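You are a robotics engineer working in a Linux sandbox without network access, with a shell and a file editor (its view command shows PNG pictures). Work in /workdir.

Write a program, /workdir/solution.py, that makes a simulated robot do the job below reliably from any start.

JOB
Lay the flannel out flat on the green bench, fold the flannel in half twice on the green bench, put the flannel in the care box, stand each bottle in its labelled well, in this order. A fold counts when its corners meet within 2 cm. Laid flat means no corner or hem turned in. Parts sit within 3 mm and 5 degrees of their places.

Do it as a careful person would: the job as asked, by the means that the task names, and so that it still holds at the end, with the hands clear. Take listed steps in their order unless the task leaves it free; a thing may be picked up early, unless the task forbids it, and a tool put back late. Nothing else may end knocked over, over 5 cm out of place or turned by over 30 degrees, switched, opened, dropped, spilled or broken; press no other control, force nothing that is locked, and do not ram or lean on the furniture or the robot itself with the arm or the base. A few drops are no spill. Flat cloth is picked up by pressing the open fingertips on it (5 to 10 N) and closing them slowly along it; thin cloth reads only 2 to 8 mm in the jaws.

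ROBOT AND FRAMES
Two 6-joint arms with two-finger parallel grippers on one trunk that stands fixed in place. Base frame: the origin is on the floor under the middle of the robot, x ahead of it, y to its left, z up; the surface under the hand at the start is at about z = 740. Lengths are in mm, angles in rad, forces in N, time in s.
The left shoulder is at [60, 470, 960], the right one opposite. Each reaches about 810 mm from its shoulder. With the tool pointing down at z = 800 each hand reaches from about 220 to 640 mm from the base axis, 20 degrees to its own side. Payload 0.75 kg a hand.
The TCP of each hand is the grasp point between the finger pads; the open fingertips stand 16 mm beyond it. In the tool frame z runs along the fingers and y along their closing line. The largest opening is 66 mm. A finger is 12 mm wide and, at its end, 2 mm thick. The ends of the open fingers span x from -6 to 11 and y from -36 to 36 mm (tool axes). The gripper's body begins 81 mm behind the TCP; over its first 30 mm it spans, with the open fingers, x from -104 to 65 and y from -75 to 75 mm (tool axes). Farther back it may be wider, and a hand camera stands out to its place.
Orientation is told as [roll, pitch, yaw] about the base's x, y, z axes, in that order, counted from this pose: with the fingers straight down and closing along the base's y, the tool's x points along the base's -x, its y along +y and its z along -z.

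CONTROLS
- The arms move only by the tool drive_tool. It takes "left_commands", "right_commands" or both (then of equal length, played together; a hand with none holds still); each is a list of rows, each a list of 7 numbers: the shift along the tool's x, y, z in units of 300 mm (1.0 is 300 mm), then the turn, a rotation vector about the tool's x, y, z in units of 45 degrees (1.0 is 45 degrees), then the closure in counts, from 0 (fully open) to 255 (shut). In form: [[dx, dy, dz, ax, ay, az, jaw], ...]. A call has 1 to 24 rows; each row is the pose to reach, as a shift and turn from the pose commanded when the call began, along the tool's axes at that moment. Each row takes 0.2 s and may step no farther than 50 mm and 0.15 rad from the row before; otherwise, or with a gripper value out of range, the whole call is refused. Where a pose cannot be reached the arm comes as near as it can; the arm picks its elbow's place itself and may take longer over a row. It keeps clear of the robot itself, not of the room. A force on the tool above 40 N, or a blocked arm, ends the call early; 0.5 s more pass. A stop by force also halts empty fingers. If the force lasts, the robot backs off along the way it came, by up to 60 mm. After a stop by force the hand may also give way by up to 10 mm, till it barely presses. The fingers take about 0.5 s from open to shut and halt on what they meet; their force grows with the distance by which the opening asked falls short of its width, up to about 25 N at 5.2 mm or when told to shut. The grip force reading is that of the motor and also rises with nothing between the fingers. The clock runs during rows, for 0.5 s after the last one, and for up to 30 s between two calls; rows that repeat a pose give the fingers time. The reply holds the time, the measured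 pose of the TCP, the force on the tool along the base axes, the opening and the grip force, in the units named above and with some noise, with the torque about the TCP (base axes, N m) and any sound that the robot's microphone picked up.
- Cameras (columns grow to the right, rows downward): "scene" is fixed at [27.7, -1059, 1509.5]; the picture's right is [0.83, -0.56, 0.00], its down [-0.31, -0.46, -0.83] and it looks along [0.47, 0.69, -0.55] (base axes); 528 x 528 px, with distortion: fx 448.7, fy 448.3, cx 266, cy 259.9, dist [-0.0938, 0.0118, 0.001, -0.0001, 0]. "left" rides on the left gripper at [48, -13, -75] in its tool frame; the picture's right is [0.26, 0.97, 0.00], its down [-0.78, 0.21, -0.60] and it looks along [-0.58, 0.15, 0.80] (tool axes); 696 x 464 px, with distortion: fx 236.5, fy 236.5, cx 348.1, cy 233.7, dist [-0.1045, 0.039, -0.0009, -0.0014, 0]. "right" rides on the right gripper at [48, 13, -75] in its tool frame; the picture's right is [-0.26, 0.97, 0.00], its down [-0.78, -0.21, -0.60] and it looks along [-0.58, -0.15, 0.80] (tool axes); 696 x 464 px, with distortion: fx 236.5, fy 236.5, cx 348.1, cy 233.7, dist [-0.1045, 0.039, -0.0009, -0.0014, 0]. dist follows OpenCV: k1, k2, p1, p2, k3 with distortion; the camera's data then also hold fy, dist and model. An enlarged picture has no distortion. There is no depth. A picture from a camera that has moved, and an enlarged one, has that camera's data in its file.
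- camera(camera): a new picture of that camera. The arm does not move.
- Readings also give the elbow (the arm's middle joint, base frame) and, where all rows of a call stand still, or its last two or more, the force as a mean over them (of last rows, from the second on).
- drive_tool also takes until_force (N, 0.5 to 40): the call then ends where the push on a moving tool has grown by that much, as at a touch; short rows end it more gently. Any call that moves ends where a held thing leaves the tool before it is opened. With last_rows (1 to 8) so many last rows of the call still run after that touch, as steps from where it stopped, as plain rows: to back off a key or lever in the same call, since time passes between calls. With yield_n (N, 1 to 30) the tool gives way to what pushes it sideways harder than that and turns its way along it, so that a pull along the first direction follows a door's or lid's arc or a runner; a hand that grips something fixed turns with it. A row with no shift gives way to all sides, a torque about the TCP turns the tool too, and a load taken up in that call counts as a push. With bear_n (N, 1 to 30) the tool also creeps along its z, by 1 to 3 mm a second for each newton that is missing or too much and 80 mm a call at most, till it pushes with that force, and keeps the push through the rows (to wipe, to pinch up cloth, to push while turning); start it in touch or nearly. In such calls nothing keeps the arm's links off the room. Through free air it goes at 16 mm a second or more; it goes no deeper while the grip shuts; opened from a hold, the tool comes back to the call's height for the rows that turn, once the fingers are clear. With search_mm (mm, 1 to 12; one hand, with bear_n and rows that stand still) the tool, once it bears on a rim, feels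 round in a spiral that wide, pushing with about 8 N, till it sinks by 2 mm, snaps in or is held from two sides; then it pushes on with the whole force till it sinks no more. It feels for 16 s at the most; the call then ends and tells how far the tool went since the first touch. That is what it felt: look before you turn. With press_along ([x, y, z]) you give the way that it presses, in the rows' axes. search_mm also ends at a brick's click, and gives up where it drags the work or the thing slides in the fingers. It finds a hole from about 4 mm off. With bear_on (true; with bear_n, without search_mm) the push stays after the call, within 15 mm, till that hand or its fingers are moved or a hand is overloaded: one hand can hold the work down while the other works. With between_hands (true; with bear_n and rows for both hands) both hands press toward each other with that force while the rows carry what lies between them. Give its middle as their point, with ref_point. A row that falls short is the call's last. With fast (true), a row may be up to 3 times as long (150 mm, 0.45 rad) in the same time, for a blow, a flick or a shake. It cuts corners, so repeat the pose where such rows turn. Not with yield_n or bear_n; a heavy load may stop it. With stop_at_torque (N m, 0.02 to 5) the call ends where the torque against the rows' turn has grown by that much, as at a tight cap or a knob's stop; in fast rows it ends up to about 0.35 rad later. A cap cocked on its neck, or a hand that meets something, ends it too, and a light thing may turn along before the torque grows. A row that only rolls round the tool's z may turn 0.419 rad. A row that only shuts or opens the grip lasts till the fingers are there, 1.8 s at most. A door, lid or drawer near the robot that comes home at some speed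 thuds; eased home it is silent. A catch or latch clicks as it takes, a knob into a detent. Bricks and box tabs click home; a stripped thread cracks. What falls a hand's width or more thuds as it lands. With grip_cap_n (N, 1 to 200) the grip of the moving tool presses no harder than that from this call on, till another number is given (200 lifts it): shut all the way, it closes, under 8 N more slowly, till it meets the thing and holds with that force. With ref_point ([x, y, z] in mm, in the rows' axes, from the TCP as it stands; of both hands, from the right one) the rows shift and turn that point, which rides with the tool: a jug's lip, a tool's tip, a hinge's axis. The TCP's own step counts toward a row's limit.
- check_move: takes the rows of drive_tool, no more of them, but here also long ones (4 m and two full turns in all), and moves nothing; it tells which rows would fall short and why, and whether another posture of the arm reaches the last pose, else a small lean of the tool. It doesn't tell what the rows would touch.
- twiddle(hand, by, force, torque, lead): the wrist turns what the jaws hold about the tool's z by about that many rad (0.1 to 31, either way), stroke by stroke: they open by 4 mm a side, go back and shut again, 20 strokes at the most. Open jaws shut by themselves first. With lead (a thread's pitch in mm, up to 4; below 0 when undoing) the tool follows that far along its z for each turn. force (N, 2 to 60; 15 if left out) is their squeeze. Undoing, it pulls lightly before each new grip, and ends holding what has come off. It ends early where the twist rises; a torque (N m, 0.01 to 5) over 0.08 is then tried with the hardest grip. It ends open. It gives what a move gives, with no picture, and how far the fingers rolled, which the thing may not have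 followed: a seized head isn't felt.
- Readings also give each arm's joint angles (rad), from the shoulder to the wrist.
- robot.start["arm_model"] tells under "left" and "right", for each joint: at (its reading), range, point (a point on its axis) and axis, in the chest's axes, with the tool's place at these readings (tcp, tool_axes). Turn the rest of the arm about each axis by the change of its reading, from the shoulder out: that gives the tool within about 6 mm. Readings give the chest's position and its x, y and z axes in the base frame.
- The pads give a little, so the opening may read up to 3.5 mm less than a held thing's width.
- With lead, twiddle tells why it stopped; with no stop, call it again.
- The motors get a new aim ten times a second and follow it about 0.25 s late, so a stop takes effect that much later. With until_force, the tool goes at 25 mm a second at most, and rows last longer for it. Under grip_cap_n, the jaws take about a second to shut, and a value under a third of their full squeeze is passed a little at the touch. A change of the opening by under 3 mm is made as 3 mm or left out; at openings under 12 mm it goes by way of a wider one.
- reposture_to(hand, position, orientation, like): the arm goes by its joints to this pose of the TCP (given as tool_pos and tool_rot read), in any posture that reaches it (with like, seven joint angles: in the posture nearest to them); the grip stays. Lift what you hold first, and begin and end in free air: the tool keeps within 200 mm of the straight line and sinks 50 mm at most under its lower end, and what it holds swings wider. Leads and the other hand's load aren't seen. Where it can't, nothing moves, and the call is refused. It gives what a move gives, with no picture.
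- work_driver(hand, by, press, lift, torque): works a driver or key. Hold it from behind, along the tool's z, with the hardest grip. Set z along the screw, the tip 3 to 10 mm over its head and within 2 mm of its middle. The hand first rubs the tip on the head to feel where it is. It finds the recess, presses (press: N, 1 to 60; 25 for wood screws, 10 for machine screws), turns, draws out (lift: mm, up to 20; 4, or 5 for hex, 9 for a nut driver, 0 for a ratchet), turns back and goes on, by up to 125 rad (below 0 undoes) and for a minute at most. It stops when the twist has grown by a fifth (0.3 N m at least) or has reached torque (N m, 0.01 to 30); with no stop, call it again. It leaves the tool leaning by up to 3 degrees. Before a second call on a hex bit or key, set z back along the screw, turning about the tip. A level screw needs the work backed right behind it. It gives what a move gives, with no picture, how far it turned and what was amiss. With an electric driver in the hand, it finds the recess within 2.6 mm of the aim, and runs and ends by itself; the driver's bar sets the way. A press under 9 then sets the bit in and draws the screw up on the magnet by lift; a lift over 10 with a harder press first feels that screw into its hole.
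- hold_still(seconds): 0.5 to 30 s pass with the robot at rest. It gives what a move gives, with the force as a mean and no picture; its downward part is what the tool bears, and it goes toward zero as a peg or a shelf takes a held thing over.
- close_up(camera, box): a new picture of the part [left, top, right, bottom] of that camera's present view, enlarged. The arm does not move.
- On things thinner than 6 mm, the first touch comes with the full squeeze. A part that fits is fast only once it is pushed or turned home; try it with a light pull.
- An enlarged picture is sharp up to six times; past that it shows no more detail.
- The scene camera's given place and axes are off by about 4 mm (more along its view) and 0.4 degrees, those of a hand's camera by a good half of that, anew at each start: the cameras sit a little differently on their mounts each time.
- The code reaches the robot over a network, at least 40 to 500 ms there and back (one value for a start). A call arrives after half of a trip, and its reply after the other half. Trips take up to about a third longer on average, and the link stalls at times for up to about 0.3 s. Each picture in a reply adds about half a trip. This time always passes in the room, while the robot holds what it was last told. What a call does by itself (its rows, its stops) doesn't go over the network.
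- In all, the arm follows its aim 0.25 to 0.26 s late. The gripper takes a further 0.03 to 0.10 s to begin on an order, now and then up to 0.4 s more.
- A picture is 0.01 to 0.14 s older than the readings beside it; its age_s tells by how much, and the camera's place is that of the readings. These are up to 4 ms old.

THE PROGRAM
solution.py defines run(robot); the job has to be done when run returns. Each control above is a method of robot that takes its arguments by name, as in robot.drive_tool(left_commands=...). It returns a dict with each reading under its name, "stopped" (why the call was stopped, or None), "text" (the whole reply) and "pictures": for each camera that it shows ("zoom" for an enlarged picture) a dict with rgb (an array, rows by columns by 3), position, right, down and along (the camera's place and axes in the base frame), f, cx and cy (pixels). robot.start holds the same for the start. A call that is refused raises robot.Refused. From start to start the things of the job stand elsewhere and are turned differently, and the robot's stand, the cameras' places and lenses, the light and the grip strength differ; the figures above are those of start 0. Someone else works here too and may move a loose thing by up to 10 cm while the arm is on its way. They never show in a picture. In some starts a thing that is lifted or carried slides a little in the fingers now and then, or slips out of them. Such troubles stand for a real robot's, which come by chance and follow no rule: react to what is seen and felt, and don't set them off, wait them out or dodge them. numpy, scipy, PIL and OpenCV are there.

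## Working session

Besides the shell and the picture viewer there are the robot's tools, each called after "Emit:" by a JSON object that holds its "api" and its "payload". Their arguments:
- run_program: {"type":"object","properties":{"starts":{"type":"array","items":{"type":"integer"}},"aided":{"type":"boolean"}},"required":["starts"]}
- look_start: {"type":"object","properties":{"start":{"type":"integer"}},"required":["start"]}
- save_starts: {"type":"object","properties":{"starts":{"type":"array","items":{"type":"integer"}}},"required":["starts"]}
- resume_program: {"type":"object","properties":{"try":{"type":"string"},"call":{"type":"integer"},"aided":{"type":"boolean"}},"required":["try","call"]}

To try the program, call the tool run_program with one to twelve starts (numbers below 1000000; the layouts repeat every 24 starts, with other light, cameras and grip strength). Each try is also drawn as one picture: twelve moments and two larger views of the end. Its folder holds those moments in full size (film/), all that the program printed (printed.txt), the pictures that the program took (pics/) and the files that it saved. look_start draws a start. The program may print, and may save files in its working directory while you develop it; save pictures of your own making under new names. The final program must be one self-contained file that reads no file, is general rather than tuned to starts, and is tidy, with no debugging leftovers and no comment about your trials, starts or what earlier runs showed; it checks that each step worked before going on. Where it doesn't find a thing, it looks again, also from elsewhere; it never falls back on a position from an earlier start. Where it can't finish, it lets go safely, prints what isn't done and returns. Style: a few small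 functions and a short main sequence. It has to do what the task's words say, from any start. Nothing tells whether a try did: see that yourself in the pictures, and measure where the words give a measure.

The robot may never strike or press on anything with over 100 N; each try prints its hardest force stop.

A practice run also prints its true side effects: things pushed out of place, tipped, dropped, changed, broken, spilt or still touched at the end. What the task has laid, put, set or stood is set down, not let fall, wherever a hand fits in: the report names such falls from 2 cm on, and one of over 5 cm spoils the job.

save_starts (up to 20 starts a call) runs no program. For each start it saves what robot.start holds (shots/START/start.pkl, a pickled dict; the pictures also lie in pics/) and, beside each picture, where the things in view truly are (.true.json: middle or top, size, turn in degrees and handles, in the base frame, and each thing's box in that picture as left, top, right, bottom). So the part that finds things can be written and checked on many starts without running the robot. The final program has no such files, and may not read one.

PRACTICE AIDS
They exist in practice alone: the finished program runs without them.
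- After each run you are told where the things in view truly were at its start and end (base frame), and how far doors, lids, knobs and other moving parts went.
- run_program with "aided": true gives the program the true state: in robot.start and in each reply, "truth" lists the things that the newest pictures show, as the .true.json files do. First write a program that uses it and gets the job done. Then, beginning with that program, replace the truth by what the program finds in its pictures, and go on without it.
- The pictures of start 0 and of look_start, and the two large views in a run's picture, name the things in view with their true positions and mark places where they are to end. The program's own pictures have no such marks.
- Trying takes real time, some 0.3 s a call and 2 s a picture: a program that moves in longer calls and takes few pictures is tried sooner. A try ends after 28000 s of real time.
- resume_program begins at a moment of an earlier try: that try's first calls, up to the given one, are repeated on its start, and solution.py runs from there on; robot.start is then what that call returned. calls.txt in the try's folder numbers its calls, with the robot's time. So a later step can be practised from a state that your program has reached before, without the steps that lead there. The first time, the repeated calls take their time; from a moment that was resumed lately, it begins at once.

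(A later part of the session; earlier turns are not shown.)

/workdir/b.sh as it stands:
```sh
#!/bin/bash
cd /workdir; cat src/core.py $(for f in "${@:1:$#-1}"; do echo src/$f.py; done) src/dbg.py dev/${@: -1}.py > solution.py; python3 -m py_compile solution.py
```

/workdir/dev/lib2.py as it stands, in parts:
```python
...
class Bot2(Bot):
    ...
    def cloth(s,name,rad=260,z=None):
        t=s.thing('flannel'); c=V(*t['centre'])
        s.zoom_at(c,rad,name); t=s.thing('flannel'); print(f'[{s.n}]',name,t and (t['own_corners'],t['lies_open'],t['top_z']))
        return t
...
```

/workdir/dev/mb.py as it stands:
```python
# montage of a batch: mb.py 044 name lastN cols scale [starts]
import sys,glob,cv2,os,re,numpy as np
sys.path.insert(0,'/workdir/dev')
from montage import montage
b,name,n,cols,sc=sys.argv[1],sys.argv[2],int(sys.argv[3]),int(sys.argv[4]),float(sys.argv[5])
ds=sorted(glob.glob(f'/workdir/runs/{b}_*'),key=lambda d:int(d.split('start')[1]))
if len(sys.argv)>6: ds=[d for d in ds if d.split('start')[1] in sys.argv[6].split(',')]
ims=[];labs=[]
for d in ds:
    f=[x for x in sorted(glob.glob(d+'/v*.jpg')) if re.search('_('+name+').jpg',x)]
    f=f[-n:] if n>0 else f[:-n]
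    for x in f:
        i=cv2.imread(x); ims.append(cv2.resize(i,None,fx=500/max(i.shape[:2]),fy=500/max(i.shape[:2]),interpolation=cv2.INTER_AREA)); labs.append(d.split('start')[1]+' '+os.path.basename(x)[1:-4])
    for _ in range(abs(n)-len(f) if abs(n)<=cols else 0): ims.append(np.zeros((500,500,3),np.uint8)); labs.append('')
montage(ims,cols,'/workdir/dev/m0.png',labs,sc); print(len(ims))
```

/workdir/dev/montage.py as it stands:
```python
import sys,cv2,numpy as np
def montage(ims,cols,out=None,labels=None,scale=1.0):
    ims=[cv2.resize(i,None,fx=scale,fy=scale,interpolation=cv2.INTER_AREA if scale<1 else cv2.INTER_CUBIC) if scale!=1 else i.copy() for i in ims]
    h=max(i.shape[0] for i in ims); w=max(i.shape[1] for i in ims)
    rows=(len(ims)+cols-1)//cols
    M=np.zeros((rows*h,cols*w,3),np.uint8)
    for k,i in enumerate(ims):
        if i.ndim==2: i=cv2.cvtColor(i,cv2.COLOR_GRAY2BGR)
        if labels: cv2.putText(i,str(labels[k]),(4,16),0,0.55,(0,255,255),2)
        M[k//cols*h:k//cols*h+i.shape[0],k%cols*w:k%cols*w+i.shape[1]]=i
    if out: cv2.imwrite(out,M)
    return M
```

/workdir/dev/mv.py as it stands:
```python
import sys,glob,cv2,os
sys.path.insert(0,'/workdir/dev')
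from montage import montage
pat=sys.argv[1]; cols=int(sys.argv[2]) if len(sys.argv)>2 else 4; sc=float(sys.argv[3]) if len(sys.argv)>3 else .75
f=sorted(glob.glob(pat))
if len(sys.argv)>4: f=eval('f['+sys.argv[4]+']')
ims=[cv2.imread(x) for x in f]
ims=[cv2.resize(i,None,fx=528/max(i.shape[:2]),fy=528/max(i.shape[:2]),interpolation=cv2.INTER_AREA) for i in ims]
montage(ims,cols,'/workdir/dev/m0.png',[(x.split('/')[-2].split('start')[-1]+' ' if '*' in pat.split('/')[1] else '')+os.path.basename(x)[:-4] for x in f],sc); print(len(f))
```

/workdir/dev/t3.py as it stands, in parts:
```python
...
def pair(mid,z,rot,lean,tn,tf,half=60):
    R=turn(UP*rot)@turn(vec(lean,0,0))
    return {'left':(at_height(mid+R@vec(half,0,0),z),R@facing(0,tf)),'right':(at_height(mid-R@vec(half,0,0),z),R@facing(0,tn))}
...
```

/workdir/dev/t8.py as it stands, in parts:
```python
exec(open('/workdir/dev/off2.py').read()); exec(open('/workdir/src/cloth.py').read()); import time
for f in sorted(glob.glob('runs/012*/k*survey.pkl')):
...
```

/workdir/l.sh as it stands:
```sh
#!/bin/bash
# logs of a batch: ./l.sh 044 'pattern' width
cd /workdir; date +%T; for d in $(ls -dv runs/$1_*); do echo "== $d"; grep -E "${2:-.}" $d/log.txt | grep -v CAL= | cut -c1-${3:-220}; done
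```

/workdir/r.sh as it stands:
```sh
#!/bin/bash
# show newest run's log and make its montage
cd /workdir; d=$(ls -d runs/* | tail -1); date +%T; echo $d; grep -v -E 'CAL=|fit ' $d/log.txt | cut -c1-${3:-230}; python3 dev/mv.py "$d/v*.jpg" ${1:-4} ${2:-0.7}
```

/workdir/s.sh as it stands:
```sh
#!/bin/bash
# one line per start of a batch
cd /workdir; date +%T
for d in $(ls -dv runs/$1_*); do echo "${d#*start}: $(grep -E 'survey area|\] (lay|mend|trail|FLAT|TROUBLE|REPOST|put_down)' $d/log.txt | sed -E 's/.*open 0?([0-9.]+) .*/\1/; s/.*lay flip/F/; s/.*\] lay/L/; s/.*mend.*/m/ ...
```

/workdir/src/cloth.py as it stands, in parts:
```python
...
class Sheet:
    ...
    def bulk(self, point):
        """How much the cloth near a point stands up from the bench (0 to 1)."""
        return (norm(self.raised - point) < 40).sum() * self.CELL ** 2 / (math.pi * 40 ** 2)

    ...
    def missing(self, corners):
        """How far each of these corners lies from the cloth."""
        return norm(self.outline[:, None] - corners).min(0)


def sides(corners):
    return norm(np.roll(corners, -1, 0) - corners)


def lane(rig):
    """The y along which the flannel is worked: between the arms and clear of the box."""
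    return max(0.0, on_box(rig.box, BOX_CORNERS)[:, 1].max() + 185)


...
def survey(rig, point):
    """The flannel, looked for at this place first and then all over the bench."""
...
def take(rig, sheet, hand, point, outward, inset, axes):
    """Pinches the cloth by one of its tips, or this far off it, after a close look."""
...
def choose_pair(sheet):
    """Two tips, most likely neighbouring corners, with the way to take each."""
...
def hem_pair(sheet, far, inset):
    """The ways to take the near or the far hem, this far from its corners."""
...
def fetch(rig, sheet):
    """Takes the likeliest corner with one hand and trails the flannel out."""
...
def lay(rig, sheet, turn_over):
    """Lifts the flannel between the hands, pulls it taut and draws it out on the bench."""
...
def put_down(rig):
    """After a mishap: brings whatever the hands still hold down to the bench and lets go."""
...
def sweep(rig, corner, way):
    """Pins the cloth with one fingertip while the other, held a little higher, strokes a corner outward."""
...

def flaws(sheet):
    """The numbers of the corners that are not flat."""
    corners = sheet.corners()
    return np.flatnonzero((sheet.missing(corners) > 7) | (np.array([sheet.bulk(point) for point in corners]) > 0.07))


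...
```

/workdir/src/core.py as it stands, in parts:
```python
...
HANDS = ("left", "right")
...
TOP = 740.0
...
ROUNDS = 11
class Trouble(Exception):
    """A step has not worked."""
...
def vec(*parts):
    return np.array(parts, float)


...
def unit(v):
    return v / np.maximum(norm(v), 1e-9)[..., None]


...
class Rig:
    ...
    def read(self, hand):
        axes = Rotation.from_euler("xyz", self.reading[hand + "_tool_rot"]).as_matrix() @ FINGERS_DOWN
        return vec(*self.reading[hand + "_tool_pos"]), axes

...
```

Emit:
{"api": "resume_program", "payload": {"try": "047_start4", "call": 137, "aided": true}}

```text
start 4: the program ran to its end; ended at 364 s after 73 calls; force stops 0; side effects: none; picture: runs/056_start4/film.png
truly, at the start (base frame, mm): flannel middle [460.0, 199.0, 765.0], its own corners [[501.0, 184.0, 741.0], [438.0, 103.0, 741.0], [414.0, 166.0, 742.0], [473.0, 348.0, 742.0]], 24% lying open; green bench top [498.0, -80.0, 740.0], turned -90.0 degrees; care box top [368.0, -344.0, 744.0], turned -90.0 degrees; polish bottle middle [630.0, -526.0, 791.0], turned 46.0 degrees; oil bottle middle [573.0, -292.0, 785.0], turned -140.0 degrees; care box middle [368.0, -370.0, 756.0], turned -90.0 degrees
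truly, at the end (base frame, mm): flannel middle [434.0, -10.0, 742.0], its own corners [[291.0, 152.0, 747.0], [276.0, -121.0, 764.0], [577.0, -167.0, 747.0], [594.0, 118.0, 741.0]], 97% lying open; green bench top [498.0, -80.0, 740.0], turned -90.0 degrees; care box top [368.0, -344.0, 744.0], turned -90.0 degrees; polish bottle middle [630.0, -526.0, 791.0], turned 46.0 degrees; oil bottle middle [573.0, -292.0, 785.0], turned -140.0 degrees; care box middle [368.0, -370.0, 756.0], turned -90.0 degrees
```

```bash
cd /workdir && ./r.sh 4 0.8
```

```text
16:47:21
runs/056_start4
[5 t=230 r=5] survey area 89714 sides [308. 290. 312. 296.] miss [12. 28.  4. 21.] bulk [0.0, 0.09, 0.0, 0.0] [[591, 161, 741], [553, -90, 741], [278, -110, 743], [288, 158, 741]] open 0.95 top 761.0
[5 t=230 r=5] pair [([289.0, 161.0], 'true', 'deep', 0.45, 'c3'), ([278.0, -106.0], 'true', 'deep', 0.45, 'c2')]
[10 t=241 r=18] pinch True 38 [('l', [284.0, 111.0], 2.0, 'd', 26)]
[16 t=257 r=63] pinch True 38 [('r', [296.0, -49.0], 3.9, 'd', 59)]
[16 t=257 r=63] lay flip
[17 t=262 r=78] stretch from 120
[21 t=266 r=87] stretched to 160 [2.0, 1.9] [13.9, -12.9, 3.4] [12.2, 13.2, 4.7]
[30 t=287 r=153] survey area 64444 sides [264. 245. 280. 242.] miss [ 6. 27. 16.  2.] bulk [0.15, 0.26, 0.09, 0.0] [[359, 118, 741], [373, -111, 750], [573, -137, 754], [601, 118, 755]] open 0.68 top 772.0
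[30 t=287 r=153] mend [ 376.9 -118.3  740. ]
[43 t=309 r=198] survey area 64501 sides [263. 249. 278. 248.] miss [ 1. 32. 15.  4.] bulk [0.09, 0.24, 0.09, 0.0] [[359, 118, 741], [374, -112, 742], [573, -137, 754], [601, 118, 755]] open 0.68 top 772.0
[43 t=309 r=198] pair [([359.0, 120.0], 'true', 'end', 0.0, 'c0'), ([383.0, -127.0], 'no', 'end', 0.0, 'c1')]
[48 t=320 r=211] pinch True 38 [('l', [368.0, 104.0], 1.9, 'd', 13)]
[57 t=334 r=239] pinch True 38 [('r', [380.0, -85.0], 8.9, 'd', 16)]
[57 t=334 r=239] lay
[58 t=338 r=248] stretch from 126
[65 t=345 r=262] stretched to 214 [2.0, 8.7] [12.7, -11.0, 4.0] [12.9, 11.0, 3.8]
[73 t=363 r=300] survey area 91082 sides [305. 290. 311. 298.] miss [5. 4. 9. 2.] bulk [0.04, 0.03, 0.0, 0.0] [[291, 152, 747], [276, -121, 764], [577, -167, 747], [594, 118, 741]] open 0.97 top 764.0
4
```

View /workdir/dev/m0.png

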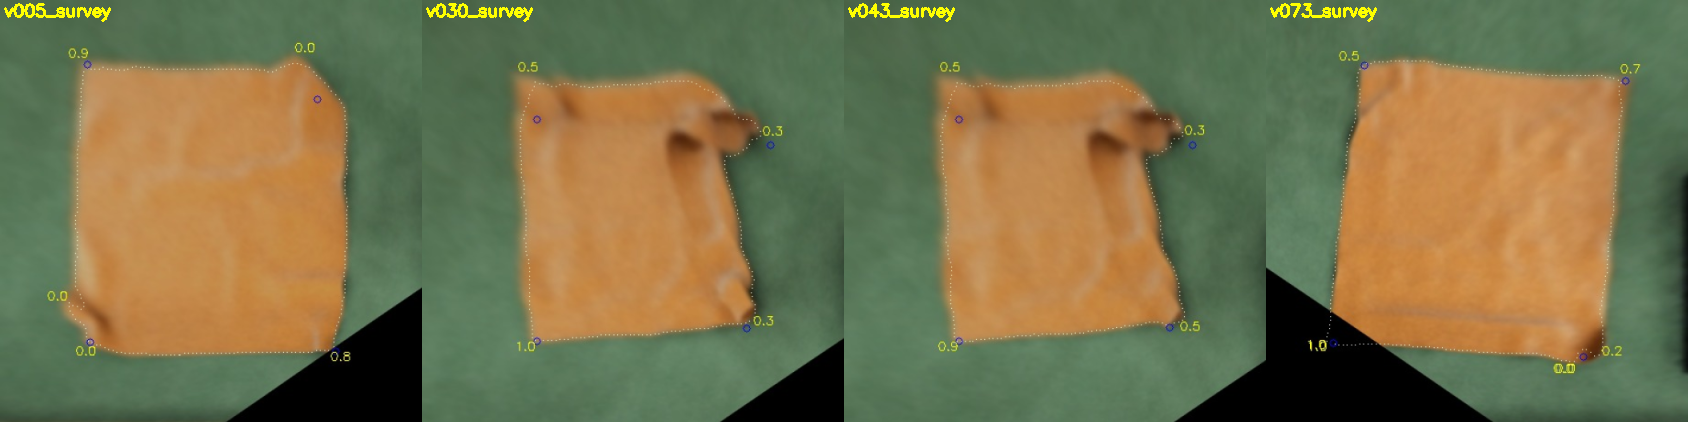

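```bash
cd /workdir && python3 - <<'E'
s=open('/workdir/src/cloth.py').read()
i=s.index('def flaws(')
s=s[:i]+'''def flaws(sheet, leeway):
    """The numbers of the corners that are turned in or stand up."""
    corners = sheet.corners()
    bulks = np.array([sheet.bulk(point) for point in corners])
    return {*np.flatnonzero((sheet.missing(corners) > leeway) | (bulks > leeway / 100))}


def is_spread(sheet, leeway):
    """Whether the flannel has its full length and width."""
    return (np.sort(sides(sheet.corners())) > vec(293, 293, 312, 312) - leeway).all() and sheet.area > 92500 - 350 * leeway


def shake_out(rig, sheet, pair, turn_over=False):
    if pair is None:
        return fetch(rig, sheet)
    for hand in HANDS:
        take(rig, sheet, hand, *pair[hand])
    lay(rig, sheet, turn_over)


def smooth(rig, sheet, bad):
    """Strokes these corners outward."""
    corners = sheet.corners()
    for k in bad:
        sweep(rig, corners[k], unit(unit(corners[k] - corners[[k - 1, k - 3]]).sum(0)))


def flatten(rig):
    """Shakes the flannel out and smooths it till it lies flat, and returns its shape."""
    place, areas, relays, swept, free_hem = vec(450, lane(rig) + 120, TOP), [], 0, False, None
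    for _ in range(ROUNDS):
        sheet = survey(rig, place)
        place, leeway = vec(450, lane(rig), TOP), 9 + relays
        bad = flaws(sheet, leeway)
        if is_spread(sheet, leeway) and not bad:
            return sheet
        nearly = sheet.area > 80000 and sheet.missing(sheet.corners()).max() < 45
        areas.append(sheet.area)
        try:
            if bad and not swept and (free_hem is not None or is_spread(sheet, 16)):
                swept = True
                smooth(rig, sheet, bad if free_hem is None else bad & ({1, 2} if free_hem else {0, 3}))
                continue
            swept, far, free_hem = False, free_hem, None
            if far is not None:
                shake_out(rig, sheet, hem_pair(sheet, far, 0))
            elif nearly:
                relays += 1
                far = len(bad & {0, 3}) > len(bad & {1, 2})
                free_hem = far if relays % 3 == 2 and bad else None
                shake_out(rig, sheet, hem_pair(sheet, far, 0 if free_hem is None else 40), free_hem is not None)
            elif len(areas) > 2 and sheet.area < 1.05 * areas[-3]:
                areas = []
                fetch(rig, sheet)
            else:
                shake_out(rig, sheet, choose_pair(sheet))
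        except Trouble:
            put_down(rig)
    raise Trouble("the flannel does not lie flat")
'''
open('/workdir/src/cloth.py','w').write(s)
E
sed -i 's/^ROUNDS = .*/ROUNDS = 10/' src/core.py; ./b.sh cloth f1
```

```text
(no output)
```

Emit:
{"api": "run_program", "payload": {"starts": [0,2,4,5,6,8,9,10,11,13,19,21], "aided": true}}

```text
start 0: the program ran to its end; ended at 554 s after 290 calls; force stops 0; side effects: none; picture: runs/057_start0/film.png
truly, at the start (base frame, mm): flannel middle [448.0, 121.0, 763.0], its own corners [[504.0, 111.0, 741.0], [465.0, 24.0, 741.0], [409.0, 71.0, 741.0], [458.0, 191.0, 766.0]], 17% lying open; green bench top [498.0, -180.0, 740.0], turned -90.0 degrees; care box top [368.0, -444.0, 744.0], turned -90.0 degrees; polish bottle middle [713.0, -410.0, 791.0], turned 87.0 degrees; oil bottle middle [665.0, -357.0, 785.0], turned 58.0 degrees; care box middle [368.0, -470.0, 756.0], turned -90.0 degrees
truly, at the end (base frame, mm): flannel middle [421.0, 4.0, 743.0], its own corners [[553.0, 168.0, 741.0], [284.0, 128.0, 747.0], [294.0, -169.0, 741.0], [572.0, -136.0, 750.0]], 93% lying open; green bench top [498.0, -180.0, 740.0], turned -90.0 degrees; care box top [368.0, -444.0, 744.0], turned -90.0 degrees; polish bottle middle [713.0, -410.0, 791.0], turned 87.0 degrees; oil bottle middle [665.0, -357.0, 785.0], turned 58.0 degrees; blue lead middle [299.0, 550.0, 743.0]; blue plug middle [416.0, 490.0, 747.0], turned -90.0 degrees; blue plug middle [416.0, 610.0, 747.0], turned -90.0 degrees; white plug middle [410.0, 659.0, 746.0], turned -90.0 degrees; care box middle [368.0, -470.0, 756.0], turned -90.0 degrees

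start 2: the program ran to its end; ended at 513 s after 268 calls; force stops 0; side effects: none; picture: runs/057_start2/film.png
truly, at the start (base frame, mm): flannel middle [394.0, 102.0, 763.0], its own corners [[455.0, 103.0, 741.0], [478.0, 40.0, 763.0], [357.0, 38.0, 741.0], [364.0, 232.0, 741.0]], 24% lying open; green bench top [498.0, -130.0, 740.0], turned -90.0 degrees; care box top [368.0, -394.0, 744.0], turned -90.0 degrees; polish bottle middle [616.0, -368.0, 791.0], turned 53.0 degrees; oil bottle middle [696.0, -484.0, 785.0], turned -8.0 degrees; care box middle [368.0, -420.0, 756.0], turned -90.0 degrees
truly, at the end (base frame, mm): flannel middle [480.0, 6.0, 742.0], its own corners [[631.0, -147.0, 745.0], [642.0, 142.0, 749.0], [329.0, 155.0, 746.0], [320.0, -130.0, 750.0]], 99% lying open; green bench top [498.0, -130.0, 740.0], turned -90.0 degrees; care box top [368.0, -394.0, 744.0], turned -90.0 degrees; polish bottle middle [616.0, -368.0, 791.0], turned 53.0 degrees; oil bottle middle [696.0, -484.0, 785.0], turned -8.0 degrees; blue plug middle [416.0, 540.0, 747.0], turned -90.0 degrees; blue lead middle [299.0, 600.0, 743.0]; care box middle [368.0, -420.0, 756.0], turned -90.0 degrees; blue plug middle [416.0, 660.0, 747.0], turned -90.0 degrees; white plug middle [410.0, 709.0, 746.0], turned -90.0 degrees

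start 4: the program ran to its end; ended at 612 s after 338 calls; force stops 0; side effects: none; picture: runs/057_start4/film.png
truly, at the start (base frame, mm): flannel middle [460.0, 199.0, 765.0], its own corners [[501.0, 184.0, 741.0], [438.0, 103.0, 741.0], [414.0, 166.0, 742.0], [473.0, 348.0, 742.0]], 24% lying open; green bench top [498.0, -80.0, 740.0], turned -90.0 degrees; care box top [368.0, -344.0, 744.0], turned -90.0 degrees; polish bottle middle [630.0, -526.0, 791.0], turned 46.0 degrees; oil bottle middle [573.0, -292.0, 785.0], turned -140.0 degrees; care box middle [368.0, -370.0, 756.0], turned -90.0 degrees
truly, at the end (base frame, mm): flannel middle [384.0, 1.0, 744.0], its own corners [[532.0, -143.0, 743.0], [313.0, -129.0, 742.0], [310.0, 107.0, 748.0], [500.0, 163.0, 751.0]], 82% lying open; green bench top [498.0, -80.0, 740.0], turned -90.0 degrees; care box top [375.0, -361.0, 744.0], turned -90.0 degrees; polish bottle middle [630.0, -526.0, 791.0], turned 46.0 degrees; oil bottle middle [573.0, -292.0, 785.0], turned -140.0 degrees; blue plug middle [416.0, 590.0, 747.0], turned -90.0 degrees; blue lead middle [299.0, 650.0, 743.0]; blue plug middle [416.0, 710.0, 747.0], turned -90.0 degrees; white plug middle [409.0, 759.0, 746.0], turned -90.0 degrees; saddle middle [408.0, -880.0, 747.0], turned -95.0 degrees

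start 5: the program ran to its end; ended at 286 s after 168 calls; force stops 0; side effects: none; picture: runs/057_start5/film.png
truly, at the start (base frame, mm): flannel middle [389.0, 224.0, 762.0], its own corners [[458.0, 216.0, 741.0], [446.0, 133.0, 750.0], [367.0, 173.0, 741.0], [372.0, 380.0, 750.0]], 28% lying open; green bench top [548.0, -30.0, 740.0], turned -90.0 degrees; care box top [418.0, -294.0, 744.0], turned -90.0 degrees; polish bottle middle [599.0, -290.0, 791.0], turned -104.0 degrees; oil bottle middle [685.0, -476.0, 785.0], turned -107.0 degrees; saddle middle [458.0, -830.0, 747.0], turned -95.0 degrees; saddle middle [508.0, -830.0, 747.0], turned -91.0 degrees; tailpiece middle [523.0, -885.0, 747.0], turned -92.0 degrees; saddle middle [558.0, -830.0, 747.0], turned -87.0 degrees; bridge bar middle [523.0, -945.0, 745.0], turned -88.0 degrees; saddle middle [608.0, -830.0, 747.0], turned -83.0 degrees; wooden thumb rest middle [628.0, -915.0, 748.0], turned -90.0 degrees
truly, at the end (base frame, mm): flannel middle [437.0, -1.0, 742.0], its own corners [[593.0, -145.0, 741.0], [591.0, 142.0, 742.0], [282.0, 146.0, 743.0], [287.0, -148.0, 741.0]], 97% lying open; green bench top [548.0, -30.0, 740.0], turned -90.0 degrees; care box top [420.0, -315.0, 744.0], turned -86.0 degrees; polish bottle middle [599.0, -290.0, 791.0], turned -104.0 degrees; oil bottle middle [685.0, -476.0, 785.0], turned -107.0 degrees; blue plug middle [466.0, 640.0, 747.0], turned -90.0 degrees; blue lead middle [349.0, 700.0, 743.0]; blue plug middle [466.0, 760.0, 747.0], turned -90.0 degrees

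start 6: the program ran to its end; ended at 433 s after 220 calls; force stops 0; side effects: none; picture: runs/057_start6/film.png
truly, at the start (base frame, mm): flannel middle [501.0, 163.0, 764.0], its own corners [[552.0, 144.0, 741.0], [515.0, 48.0, 748.0], [477.0, 132.0, 750.0], [505.0, 312.0, 742.0]], 23% lying open; green bench top [548.0, -130.0, 740.0], turned -90.0 degrees; care box top [418.0, -394.0, 744.0], turned -90.0 degrees; polish bottle middle [671.0, -431.0, 791.0], turned -66.0 degrees; oil bottle middle [664.0, -347.0, 785.0], turned 124.0 degrees; saddle middle [458.0, -930.0, 747.0], turned -95.0 degrees; saddle middle [508.0, -930.0, 747.0], turned -91.0 degrees; saddle middle [558.0, -930.0, 747.0], turned -87.0 degrees; tailpiece middle [523.0, -985.0, 747.0], turned -92.0 degrees; care box middle [418.0, -420.0, 756.0], turned -90.0 degrees
truly, at the end (base frame, mm): flannel middle [421.0, -5.0, 742.0], its own corners [[281.0, 156.0, 743.0], [568.0, 137.0, 757.0], [556.0, -168.0, 748.0], [268.0, -153.0, 742.0]], 98% lying open; green bench top [548.0, -130.0, 740.0], turned -90.0 degrees; care box top [418.0, -394.0, 744.0], turned -90.0 degrees; polish bottle middle [671.0, -431.0, 791.0], turned -66.0 degrees; oil bottle middle [664.0, -347.0, 785.0], turned 124.0 degrees; blue lead middle [349.0, 600.0, 743.0]; blue plug middle [466.0, 540.0, 747.0], turned -90.0 degrees; blue plug middle [466.0, 660.0, 747.0], turned -90.0 degrees

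start 8: the program ran to its end; ended at 493 s after 259 calls; force stops 0; side effects: none; picture: runs/057_start8/film.png
truly, at the start (base frame, mm): flannel middle [387.0, 231.0, 759.0], its own corners [[428.0, 244.0, 741.0], [416.0, 144.0, 756.0], [347.0, 180.0, 741.0], [316.0, 356.0, 741.0]], 24% lying open; green bench top [498.0, -80.0, 740.0], turned -90.0 degrees; care box top [368.0, -344.0, 744.0], turned -90.0 degrees; polish bottle middle [633.0, -211.0, 791.0], turned -65.0 degrees; oil bottle middle [541.0, -353.0, 785.0], turned -165.0 degrees; care box middle [368.0, -370.0, 756.0], turned -90.0 degrees
truly, at the end (base frame, mm): flannel middle [400.0, 93.0, 749.0], its own corners [[505.0, 174.0, 751.0], [357.0, 244.0, 752.0], [493.0, 146.0, 743.0], [465.0, -30.0, 751.0]], 42% lying open; green bench top [498.0, -80.0, 740.0], turned -90.0 degrees; care box top [368.0, -344.0, 744.0], turned -90.0 degrees; polish bottle middle [633.0, -211.0, 791.0], turned -65.0 degrees; oil bottle middle [541.0, -353.0, 785.0], turned -165.0 degrees; care box middle [368.0, -370.0, 756.0], turned -90.0 degrees; blue plug middle [416.0, 590.0, 747.0], turned -90.0 degrees; blue lead middle [299.0, 650.0, 743.0]; blue plug middle [416.0, 710.0, 747.0], turned -90.0 degrees

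start 9: the program ran to its end; ended at 495 s after 285 calls; force stops 0; side effects: none; picture: runs/057_start9/film.png
truly, at the start (base frame, mm): flannel middle [495.0, 362.0, 763.0], its own corners [[532.0, 371.0, 741.0], [522.0, 273.0, 741.0], [460.0, 315.0, 741.0], [452.0, 494.0, 742.0]], 25% lying open; green bench top [598.0, 20.0, 740.0], turned -90.0 degrees; care box top [468.0, -244.0, 744.0], turned -90.0 degrees; polish bottle middle [709.0, -231.0, 791.0], turned 159.0 degrees; oil bottle middle [734.0, -336.0, 785.0], turned 10.0 degrees; saddle middle [508.0, -780.0, 747.0], turned -95.0 degrees; height wheel middle [463.0, -845.0, 744.0], turned -90.0 degrees; saddle middle [558.0, -780.0, 747.0], turned -91.0 degrees; tailpiece middle [573.0, -835.0, 747.0], turned -92.0 degrees; saddle middle [608.0, -780.0, 747.0], turned -87.0 degrees; bridge bar middle [573.0, -895.0, 745.0], turned -88.0 degrees; saddle middle [658.0, -780.0, 747.0], turned -83.0 degrees
truly, at the end (base frame, mm): flannel middle [530.0, 48.0, 748.0], its own corners [[623.0, 211.0, 759.0], [583.0, -32.0, 755.0], [353.0, -2.0, 745.0], [616.0, -80.0, 748.0]], 49% lying open; green bench top [598.0, 20.0, 740.0], turned -90.0 degrees; care box top [469.0, -242.0, 744.0], turned -90.0 degrees; polish bottle middle [709.0, -231.0, 791.0], turned 159.0 degrees; oil bottle middle [734.0, -336.0, 785.0], turned 10.0 degrees; blue lead middle [399.0, 750.0, 743.0]; care box middle [469.0, -268.0, 756.0], turned -90.0 degrees; blue plug middle [516.0, 690.0, 747.0], turned -90.0 degrees; blue plug middle [516.0, 810.0, 747.0], turned -90.0 degrees

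start 10: the program ran to its end; ended at 550 s after 292 calls; force stops 0; side effects: none; picture: runs/057_start10/film.png
truly, at the start (base frame, mm): flannel middle [456.0, 218.0, 766.0], its own corners [[498.0, 197.0, 741.0], [421.0, 123.0, 741.0], [430.0, 179.0, 741.0], [494.0, 366.0, 756.0]], 24% lying open; green bench top [598.0, -80.0, 740.0], turned -90.0 degrees; care box top [468.0, -344.0, 744.0], turned -90.0 degrees; polish bottle middle [757.0, -342.0, 791.0], turned -23.0 degrees; oil bottle middle [651.0, -315.0, 785.0], turned 169.0 degrees; saddle middle [508.0, -880.0, 747.0], turned -95.0 degrees; height wheel middle [463.0, -945.0, 744.0], turned -90.0 degrees; saddle middle [558.0, -880.0, 747.0], turned -91.0 degrees
truly, at the end (base frame, mm): flannel middle [440.0, 24.0, 743.0], its own corners [[356.0, -130.0, 762.0], [583.0, -85.0, 759.0], [552.0, 202.0, 741.0], [349.0, 121.0, 755.0]], 84% lying open; green bench top [598.0, -80.0, 740.0], turned -90.0 degrees; care box top [468.0, -344.0, 744.0], turned -90.0 degrees; polish bottle middle [757.0, -342.0, 791.0], turned -23.0 degrees; oil bottle middle [651.0, -315.0, 785.0], turned 169.0 degrees; blue lead middle [399.0, 650.0, 743.0]; care box middle [468.0, -370.0, 756.0], turned -90.0 degrees; blue plug middle [516.0, 590.0, 747.0], turned -90.0 degrees

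start 11: the program ran to its end; ended at 578 s after 323 calls; force stops 0; side effects: none; picture: runs/057_start11/film.png
truly, at the start (base frame, mm): flannel middle [526.0, 308.0, 762.0], its own corners [[567.0, 295.0, 741.0], [504.0, 212.0, 741.0], [444.0, 307.0, 745.0], [533.0, 444.0, 741.0]], 22% lying open; green bench top [548.0, -30.0, 740.0], turned -90.0 degrees; care box top [418.0, -294.0, 744.0], turned -90.0 degrees; polish bottle middle [657.0, -338.0, 791.0], turned 15.0 degrees; oil bottle middle [662.0, -428.0, 785.0], turned 119.0 degrees; saddle middle [458.0, -830.0, 747.0], turned -95.0 degrees; height wheel middle [413.0, -895.0, 744.0], turned -90.0 degrees; saddle middle [508.0, -830.0, 747.0], turned -91.0 degrees; tailpiece middle [523.0, -885.0, 747.0], turned -92.0 degrees; saddle middle [558.0, -830.0, 747.0], turned -87.0 degrees; bridge bar middle [523.0, -945.0, 745.0], turned -88.0 degrees
truly, at the end (base frame, mm): flannel middle [392.0, 92.0, 753.0], its own corners [[390.0, 212.0, 752.0], [362.0, 236.0, 746.0], [342.0, -68.0, 743.0], [379.0, 42.0, 741.0]], 30% lying open; green bench top [548.0, -30.0, 740.0], turned -90.0 degrees; care box top [418.0, -294.0, 744.0], turned -90.0 degrees; polish bottle middle [657.0, -338.0, 791.0], turned 15.0 degrees; oil bottle middle [662.0, -428.0, 785.0], turned 119.0 degrees; blue lead middle [349.0, 700.0, 743.0]; care box middle [418.0, -320.0, 756.0], turned -90.0 degrees; blue plug middle [466.0, 640.0, 747.0], turned -90.0 degrees

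start 13: the program ran to its end; ended at 624 s after 362 calls; force stops 0; side effects: none; picture: runs/057_start13/film.png
truly, at the start (base frame, mm): flannel middle [464.0, 234.0, 765.0], its own corners [[506.0, 218.0, 741.0], [471.0, 122.0, 749.0], [418.0, 205.0, 741.0], [458.0, 384.0, 756.0]], 23% lying open; green bench top [498.0, -80.0, 740.0], turned -90.0 degrees; care box top [368.0, -344.0, 744.0], turned -90.0 degrees; polish bottle middle [613.0, -206.0, 791.0], turned -37.0 degrees; oil bottle middle [668.0, -443.0, 785.0], turned -127.0 degrees; saddle middle [408.0, -880.0, 747.0], turned -95.0 degrees; height wheel middle [363.0, -945.0, 744.0], turned -90.0 degrees; saddle middle [458.0, -880.0, 747.0], turned -91.0 degrees; saddle middle [508.0, -880.0, 747.0], turned -87.0 degrees; tailpiece middle [473.0, -935.0, 747.0], turned -92.0 degrees; saddle middle [558.0, -880.0, 747.0], turned -83.0 degrees; care box middle [368.0, -370.0, 756.0], turned -90.0 degrees; wooden thumb rest middle [578.0, -965.0, 748.0], turned -90.0 degrees
truly, at the end (base frame, mm): flannel middle [424.0, 94.0, 751.0], its own corners [[417.0, 15.0, 764.0], [386.0, 138.0, 760.0], [394.0, 243.0, 744.0], [459.0, 173.0, 741.0]], 34% lying open; green bench top [498.0, -80.0, 740.0], turned -90.0 degrees; care box top [367.0, -351.0, 744.0], turned -89.0 degrees; polish bottle middle [628.0, -203.0, 791.0], turned -75.0 degrees; oil bottle middle [668.0, -443.0, 785.0], turned -127.0 degrees; blue plug middle [416.0, 590.0, 747.0], turned -90.0 degrees; blue lead middle [299.0, 650.0, 743.0]; care box middle [367.0, -377.0, 756.0], turned -89.0 degrees; blue plug middle [416.0, 710.0, 747.0], turned -90.0 degrees; white plug middle [410.0, 759.0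, 746.0], turned -90.0 degrees

start 19: the program ran to its end; ended at 553 s after 280 calls; force stops 0; side effects: none; picture: runs/057_start19/film.png
truly, at the start (base frame, mm): flannel middle [453.0, 261.0, 764.0], its own corners [[490.0, 243.0, 741.0], [412.0, 181.0, 741.0], [406.0, 224.0, 741.0], [419.0, 387.0, 769.0]], 22% lying open; green bench top [548.0, -30.0, 740.0], turned -90.0 degrees; care box top [418.0, -294.0, 744.0], turned -90.0 degrees; polish bottle middle [687.0, -327.0, 791.0], turned 180.0 degrees; oil bottle middle [577.0, -341.0, 785.0], turned -72.0 degrees; saddle middle [458.0, -830.0, 747.0], turned -95.0 degrees; height wheel middle [413.0, -895.0, 744.0], turned -90.0 degrees; saddle middle [508.0, -830.0, 747.0], turned -91.0 degrees; tailpiece middle [523.0, -885.0, 747.0], turned -92.0 degrees; saddle middle [558.0, -830.0, 747.0], turned -87.0 degrees; bridge bar middle [523.0, -945.0, 745.0], turned -88.0 degrees; saddle middle [608.0, -830.0, 747.0], turned -83.0 degrees
truly, at the end (base frame, mm): flannel middle [427.0, 0.0, 744.0], its own corners [[571.0, 152.0, 742.0], [285.0, 141.0, 743.0], [306.0, -108.0, 741.0], [509.0, -87.0, 741.0]], 87% lying open; green bench top [548.0, -30.0, 740.0], turned -90.0 degrees; care box top [418.0, -294.0, 744.0], turned -90.0 degrees; polish bottle middle [687.0, -327.0, 791.0], turned 180.0 degrees; oil bottle middle [577.0, -341.0, 785.0], turned -72.0 degrees; care box middle [418.0, -320.0, 756.0], turned -90.0 degrees

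start 21: the program ran to its end; ended at 599 s after 310 calls; force stops 0; side effects: none; picture: runs/057_start21/film.png
truly, at the start (base frame, mm): flannel middle [438.0, 212.0, 766.0], its own corners [[482.0, 210.0, 741.0], [453.0, 115.0, 741.0], [422.0, 167.0, 743.0], [412.0, 361.0, 748.0]], 23% lying open; green bench top [548.0, -30.0, 740.0], turned -90.0 degrees; care box top [418.0, -294.0, 744.0], turned -90.0 degrees; polish bottle middle [650.0, -289.0, 791.0], turned 113.0 degrees; oil bottle middle [662.0, -366.0, 785.0], turned -59.0 degrees; saddle middle [458.0, -830.0, 747.0], turned -95.0 degrees; height wheel middle [413.0, -895.0, 744.0], turned -90.0 degrees; saddle middle [508.0, -830.0, 747.0], turned -91.0 degrees; tailpiece middle [523.0, -885.0, 747.0], turned -92.0 degrees; saddle middle [558.0, -830.0, 747.0], turned -87.0 degrees; bridge bar middle [523.0, -945.0, 745.0], turned -88.0 degrees; saddle middle [608.0, -830.0, 747.0], turned -83.0 degrees
truly, at the end (base frame, mm): flannel middle [366.0, -60.0, 746.0], its own corners [[289.0, 131.0, 744.0], [358.0, -130.0, 752.0], [383.0, -144.0, 741.0], [558.0, -22.0, 741.0]], 66% lying open; green bench top [548.0, -30.0, 740.0], turned -90.0 degrees; care box top [418.0, -294.0, 744.0], turned -90.0 degrees; polish bottle middle [650.0, -289.0, 791.0], turned 113.0 degrees; oil bottle middle [662.0, -366.0, 785.0], turned -59.0 degrees; care box middle [418.0, -320.0, 756.0], turned -90.0 degrees; blue lead middle [349.0, 700.0, 743.0]; blue plug middle [466.0, 640.0, 747.0], turned -90.0 degrees; blue plug middle [466.0, 760.0, 747.0], turned -90.0 degrees; white plug middle [460.0, 809.0, 746.0], turned -90.0 degrees
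```

```bash
cd /workdir && ./s.sh 057; python3 dev/mb.py 057 survey -10 10 0.3 0,2,4,5,6,8; cp dev/m0.png dev/m1.png; python3 dev/mb.py 057 survey -10 10 0.3 9,10,11,13,19,21; ./l.sh 057 'TROUBLE|STOP' 150
```

```text
17:14:46
0: .17 t .25 L .51 L ! p .5 L .71 L .47 t .37 L .47 L .57 L .91 L ! 
2: .24 t .27 t .33 L .51 L .97 m .97 L .97 m .98 F .86 m .86 L ! 
4: .24 t .29 L .35 L .69 L .51 L .47 t .35 L .44 L .92 L .92 F ! 
5: .28 t .41 L .67 L .95 L .97 FLAT 
6: .23 t .25 t .17 t .36 L .38 L .75 L .94 L .98 FLAT 
8: .24 t .35 L .28 t .22 t .4 L .77 L .94 L .9 t .42 .42 ! p ! 
9: .25 t .34 L .3 t .32 t ! p .32 L .32 L .36 t .28 t .36 L .42 L ! 
10: .24 t .36 L .56 L .58 L .53 t .35 L .5 L .91 L .97 m .98 F ! 
11: .22 t .44 L .52 L .83 L .8 L .52 t .28 L .63 L .47 L .44 t ! 
13: .23 t .26 L .53 L .64 L .46 t .41 L .48 L .55 L .55 L .39 t ! 
19: .22 t .21 t .28 t .26 t .29 L .54 L .57 L .61 L .93 m .92 L ! 
21: .23 t .35 L ! p t .29 t .36 L .35 L .37 t .27 t .33 L .5 ! p .47 L ! 
60
60
17:14:46
== runs/057_start0
[112 t=186 r=395] STOP stopped in row 6 (left hand): the held thing left the tool; the commanded pose is now the measured one
[112 t=186 r=395] TROUBLE stopped in row 6 (left hand): the held thing left the tool; the commanded pose is now the measured one
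[288 t=551 r=1414] TROUBLE the flannel does not lie flat
== runs/057_start2
[266 t=509 r=1133] TROUBLE the flannel does not lie flat
== runs/057_start4
[336 t=607 r=1495] TROUBLE the flannel does not lie flat
== runs/057_start5
[89 t=132 r=202] STOP stopped in row 19 (right hand): the held thing left the tool; the commanded pose is now the measured one
== runs/057_start6
[82 t=140 r=234] STOP stopped in row 20 (left hand): the held thing left the tool; the commanded pose is now the measured one
[177 t=335 r=825] STOP stopped in row 20 (left hand): the held thing left the tool; the commanded pose is now the measured one
== runs/057_start8
[256 t=486 r=1205] TROUBLE the flannel is no longer where it was
[257 t=490 r=1207] TROUBLE the flannel does not lie flat
== runs/057_start9
[132 t=211 r=448] STOP stopped in row 5 (left hand): the held thing left the tool; the commanded pose is now the measured one
[132 t=211 r=448] TROUBLE stopped in row 5 (left hand): the held thing left the tool; the commanded pose is now the measured one
[283 t=490 r=1359] TROUBLE the flannel does not lie flat
== runs/057_start10
[290 t=546 r=1315] TROUBLE the flannel does not lie flat
== runs/057_start11
[195 t=332 r=776] STOP stopped in row 21 (left hand): the held thing left the tool; the commanded pose is now the measured one
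[321 t=574 r=1421] TROUBLE the flannel does not lie flat
== runs/057_start13
[360 t=620 r=1513] TROUBLE the flannel does not lie flat
== runs/057_start19
[278 t=550 r=1327] TROUBLE the flannel does not lie flat
== runs/057_start21
[87 t=141 r=264] STOP stopped in row 18 (left hand): the held thing left the tool; the commanded pose is now the measured one
[87 t=141 r=264] TROUBLE stopped in row 18 (left hand): the held thing left the tool; the commanded pose is now the measured one
[279 t=537 r=1331] TROUBLE the fingers do not get hold of the flannel
[308 t=596 r=1459] TROUBLE the flannel does not lie flat
```

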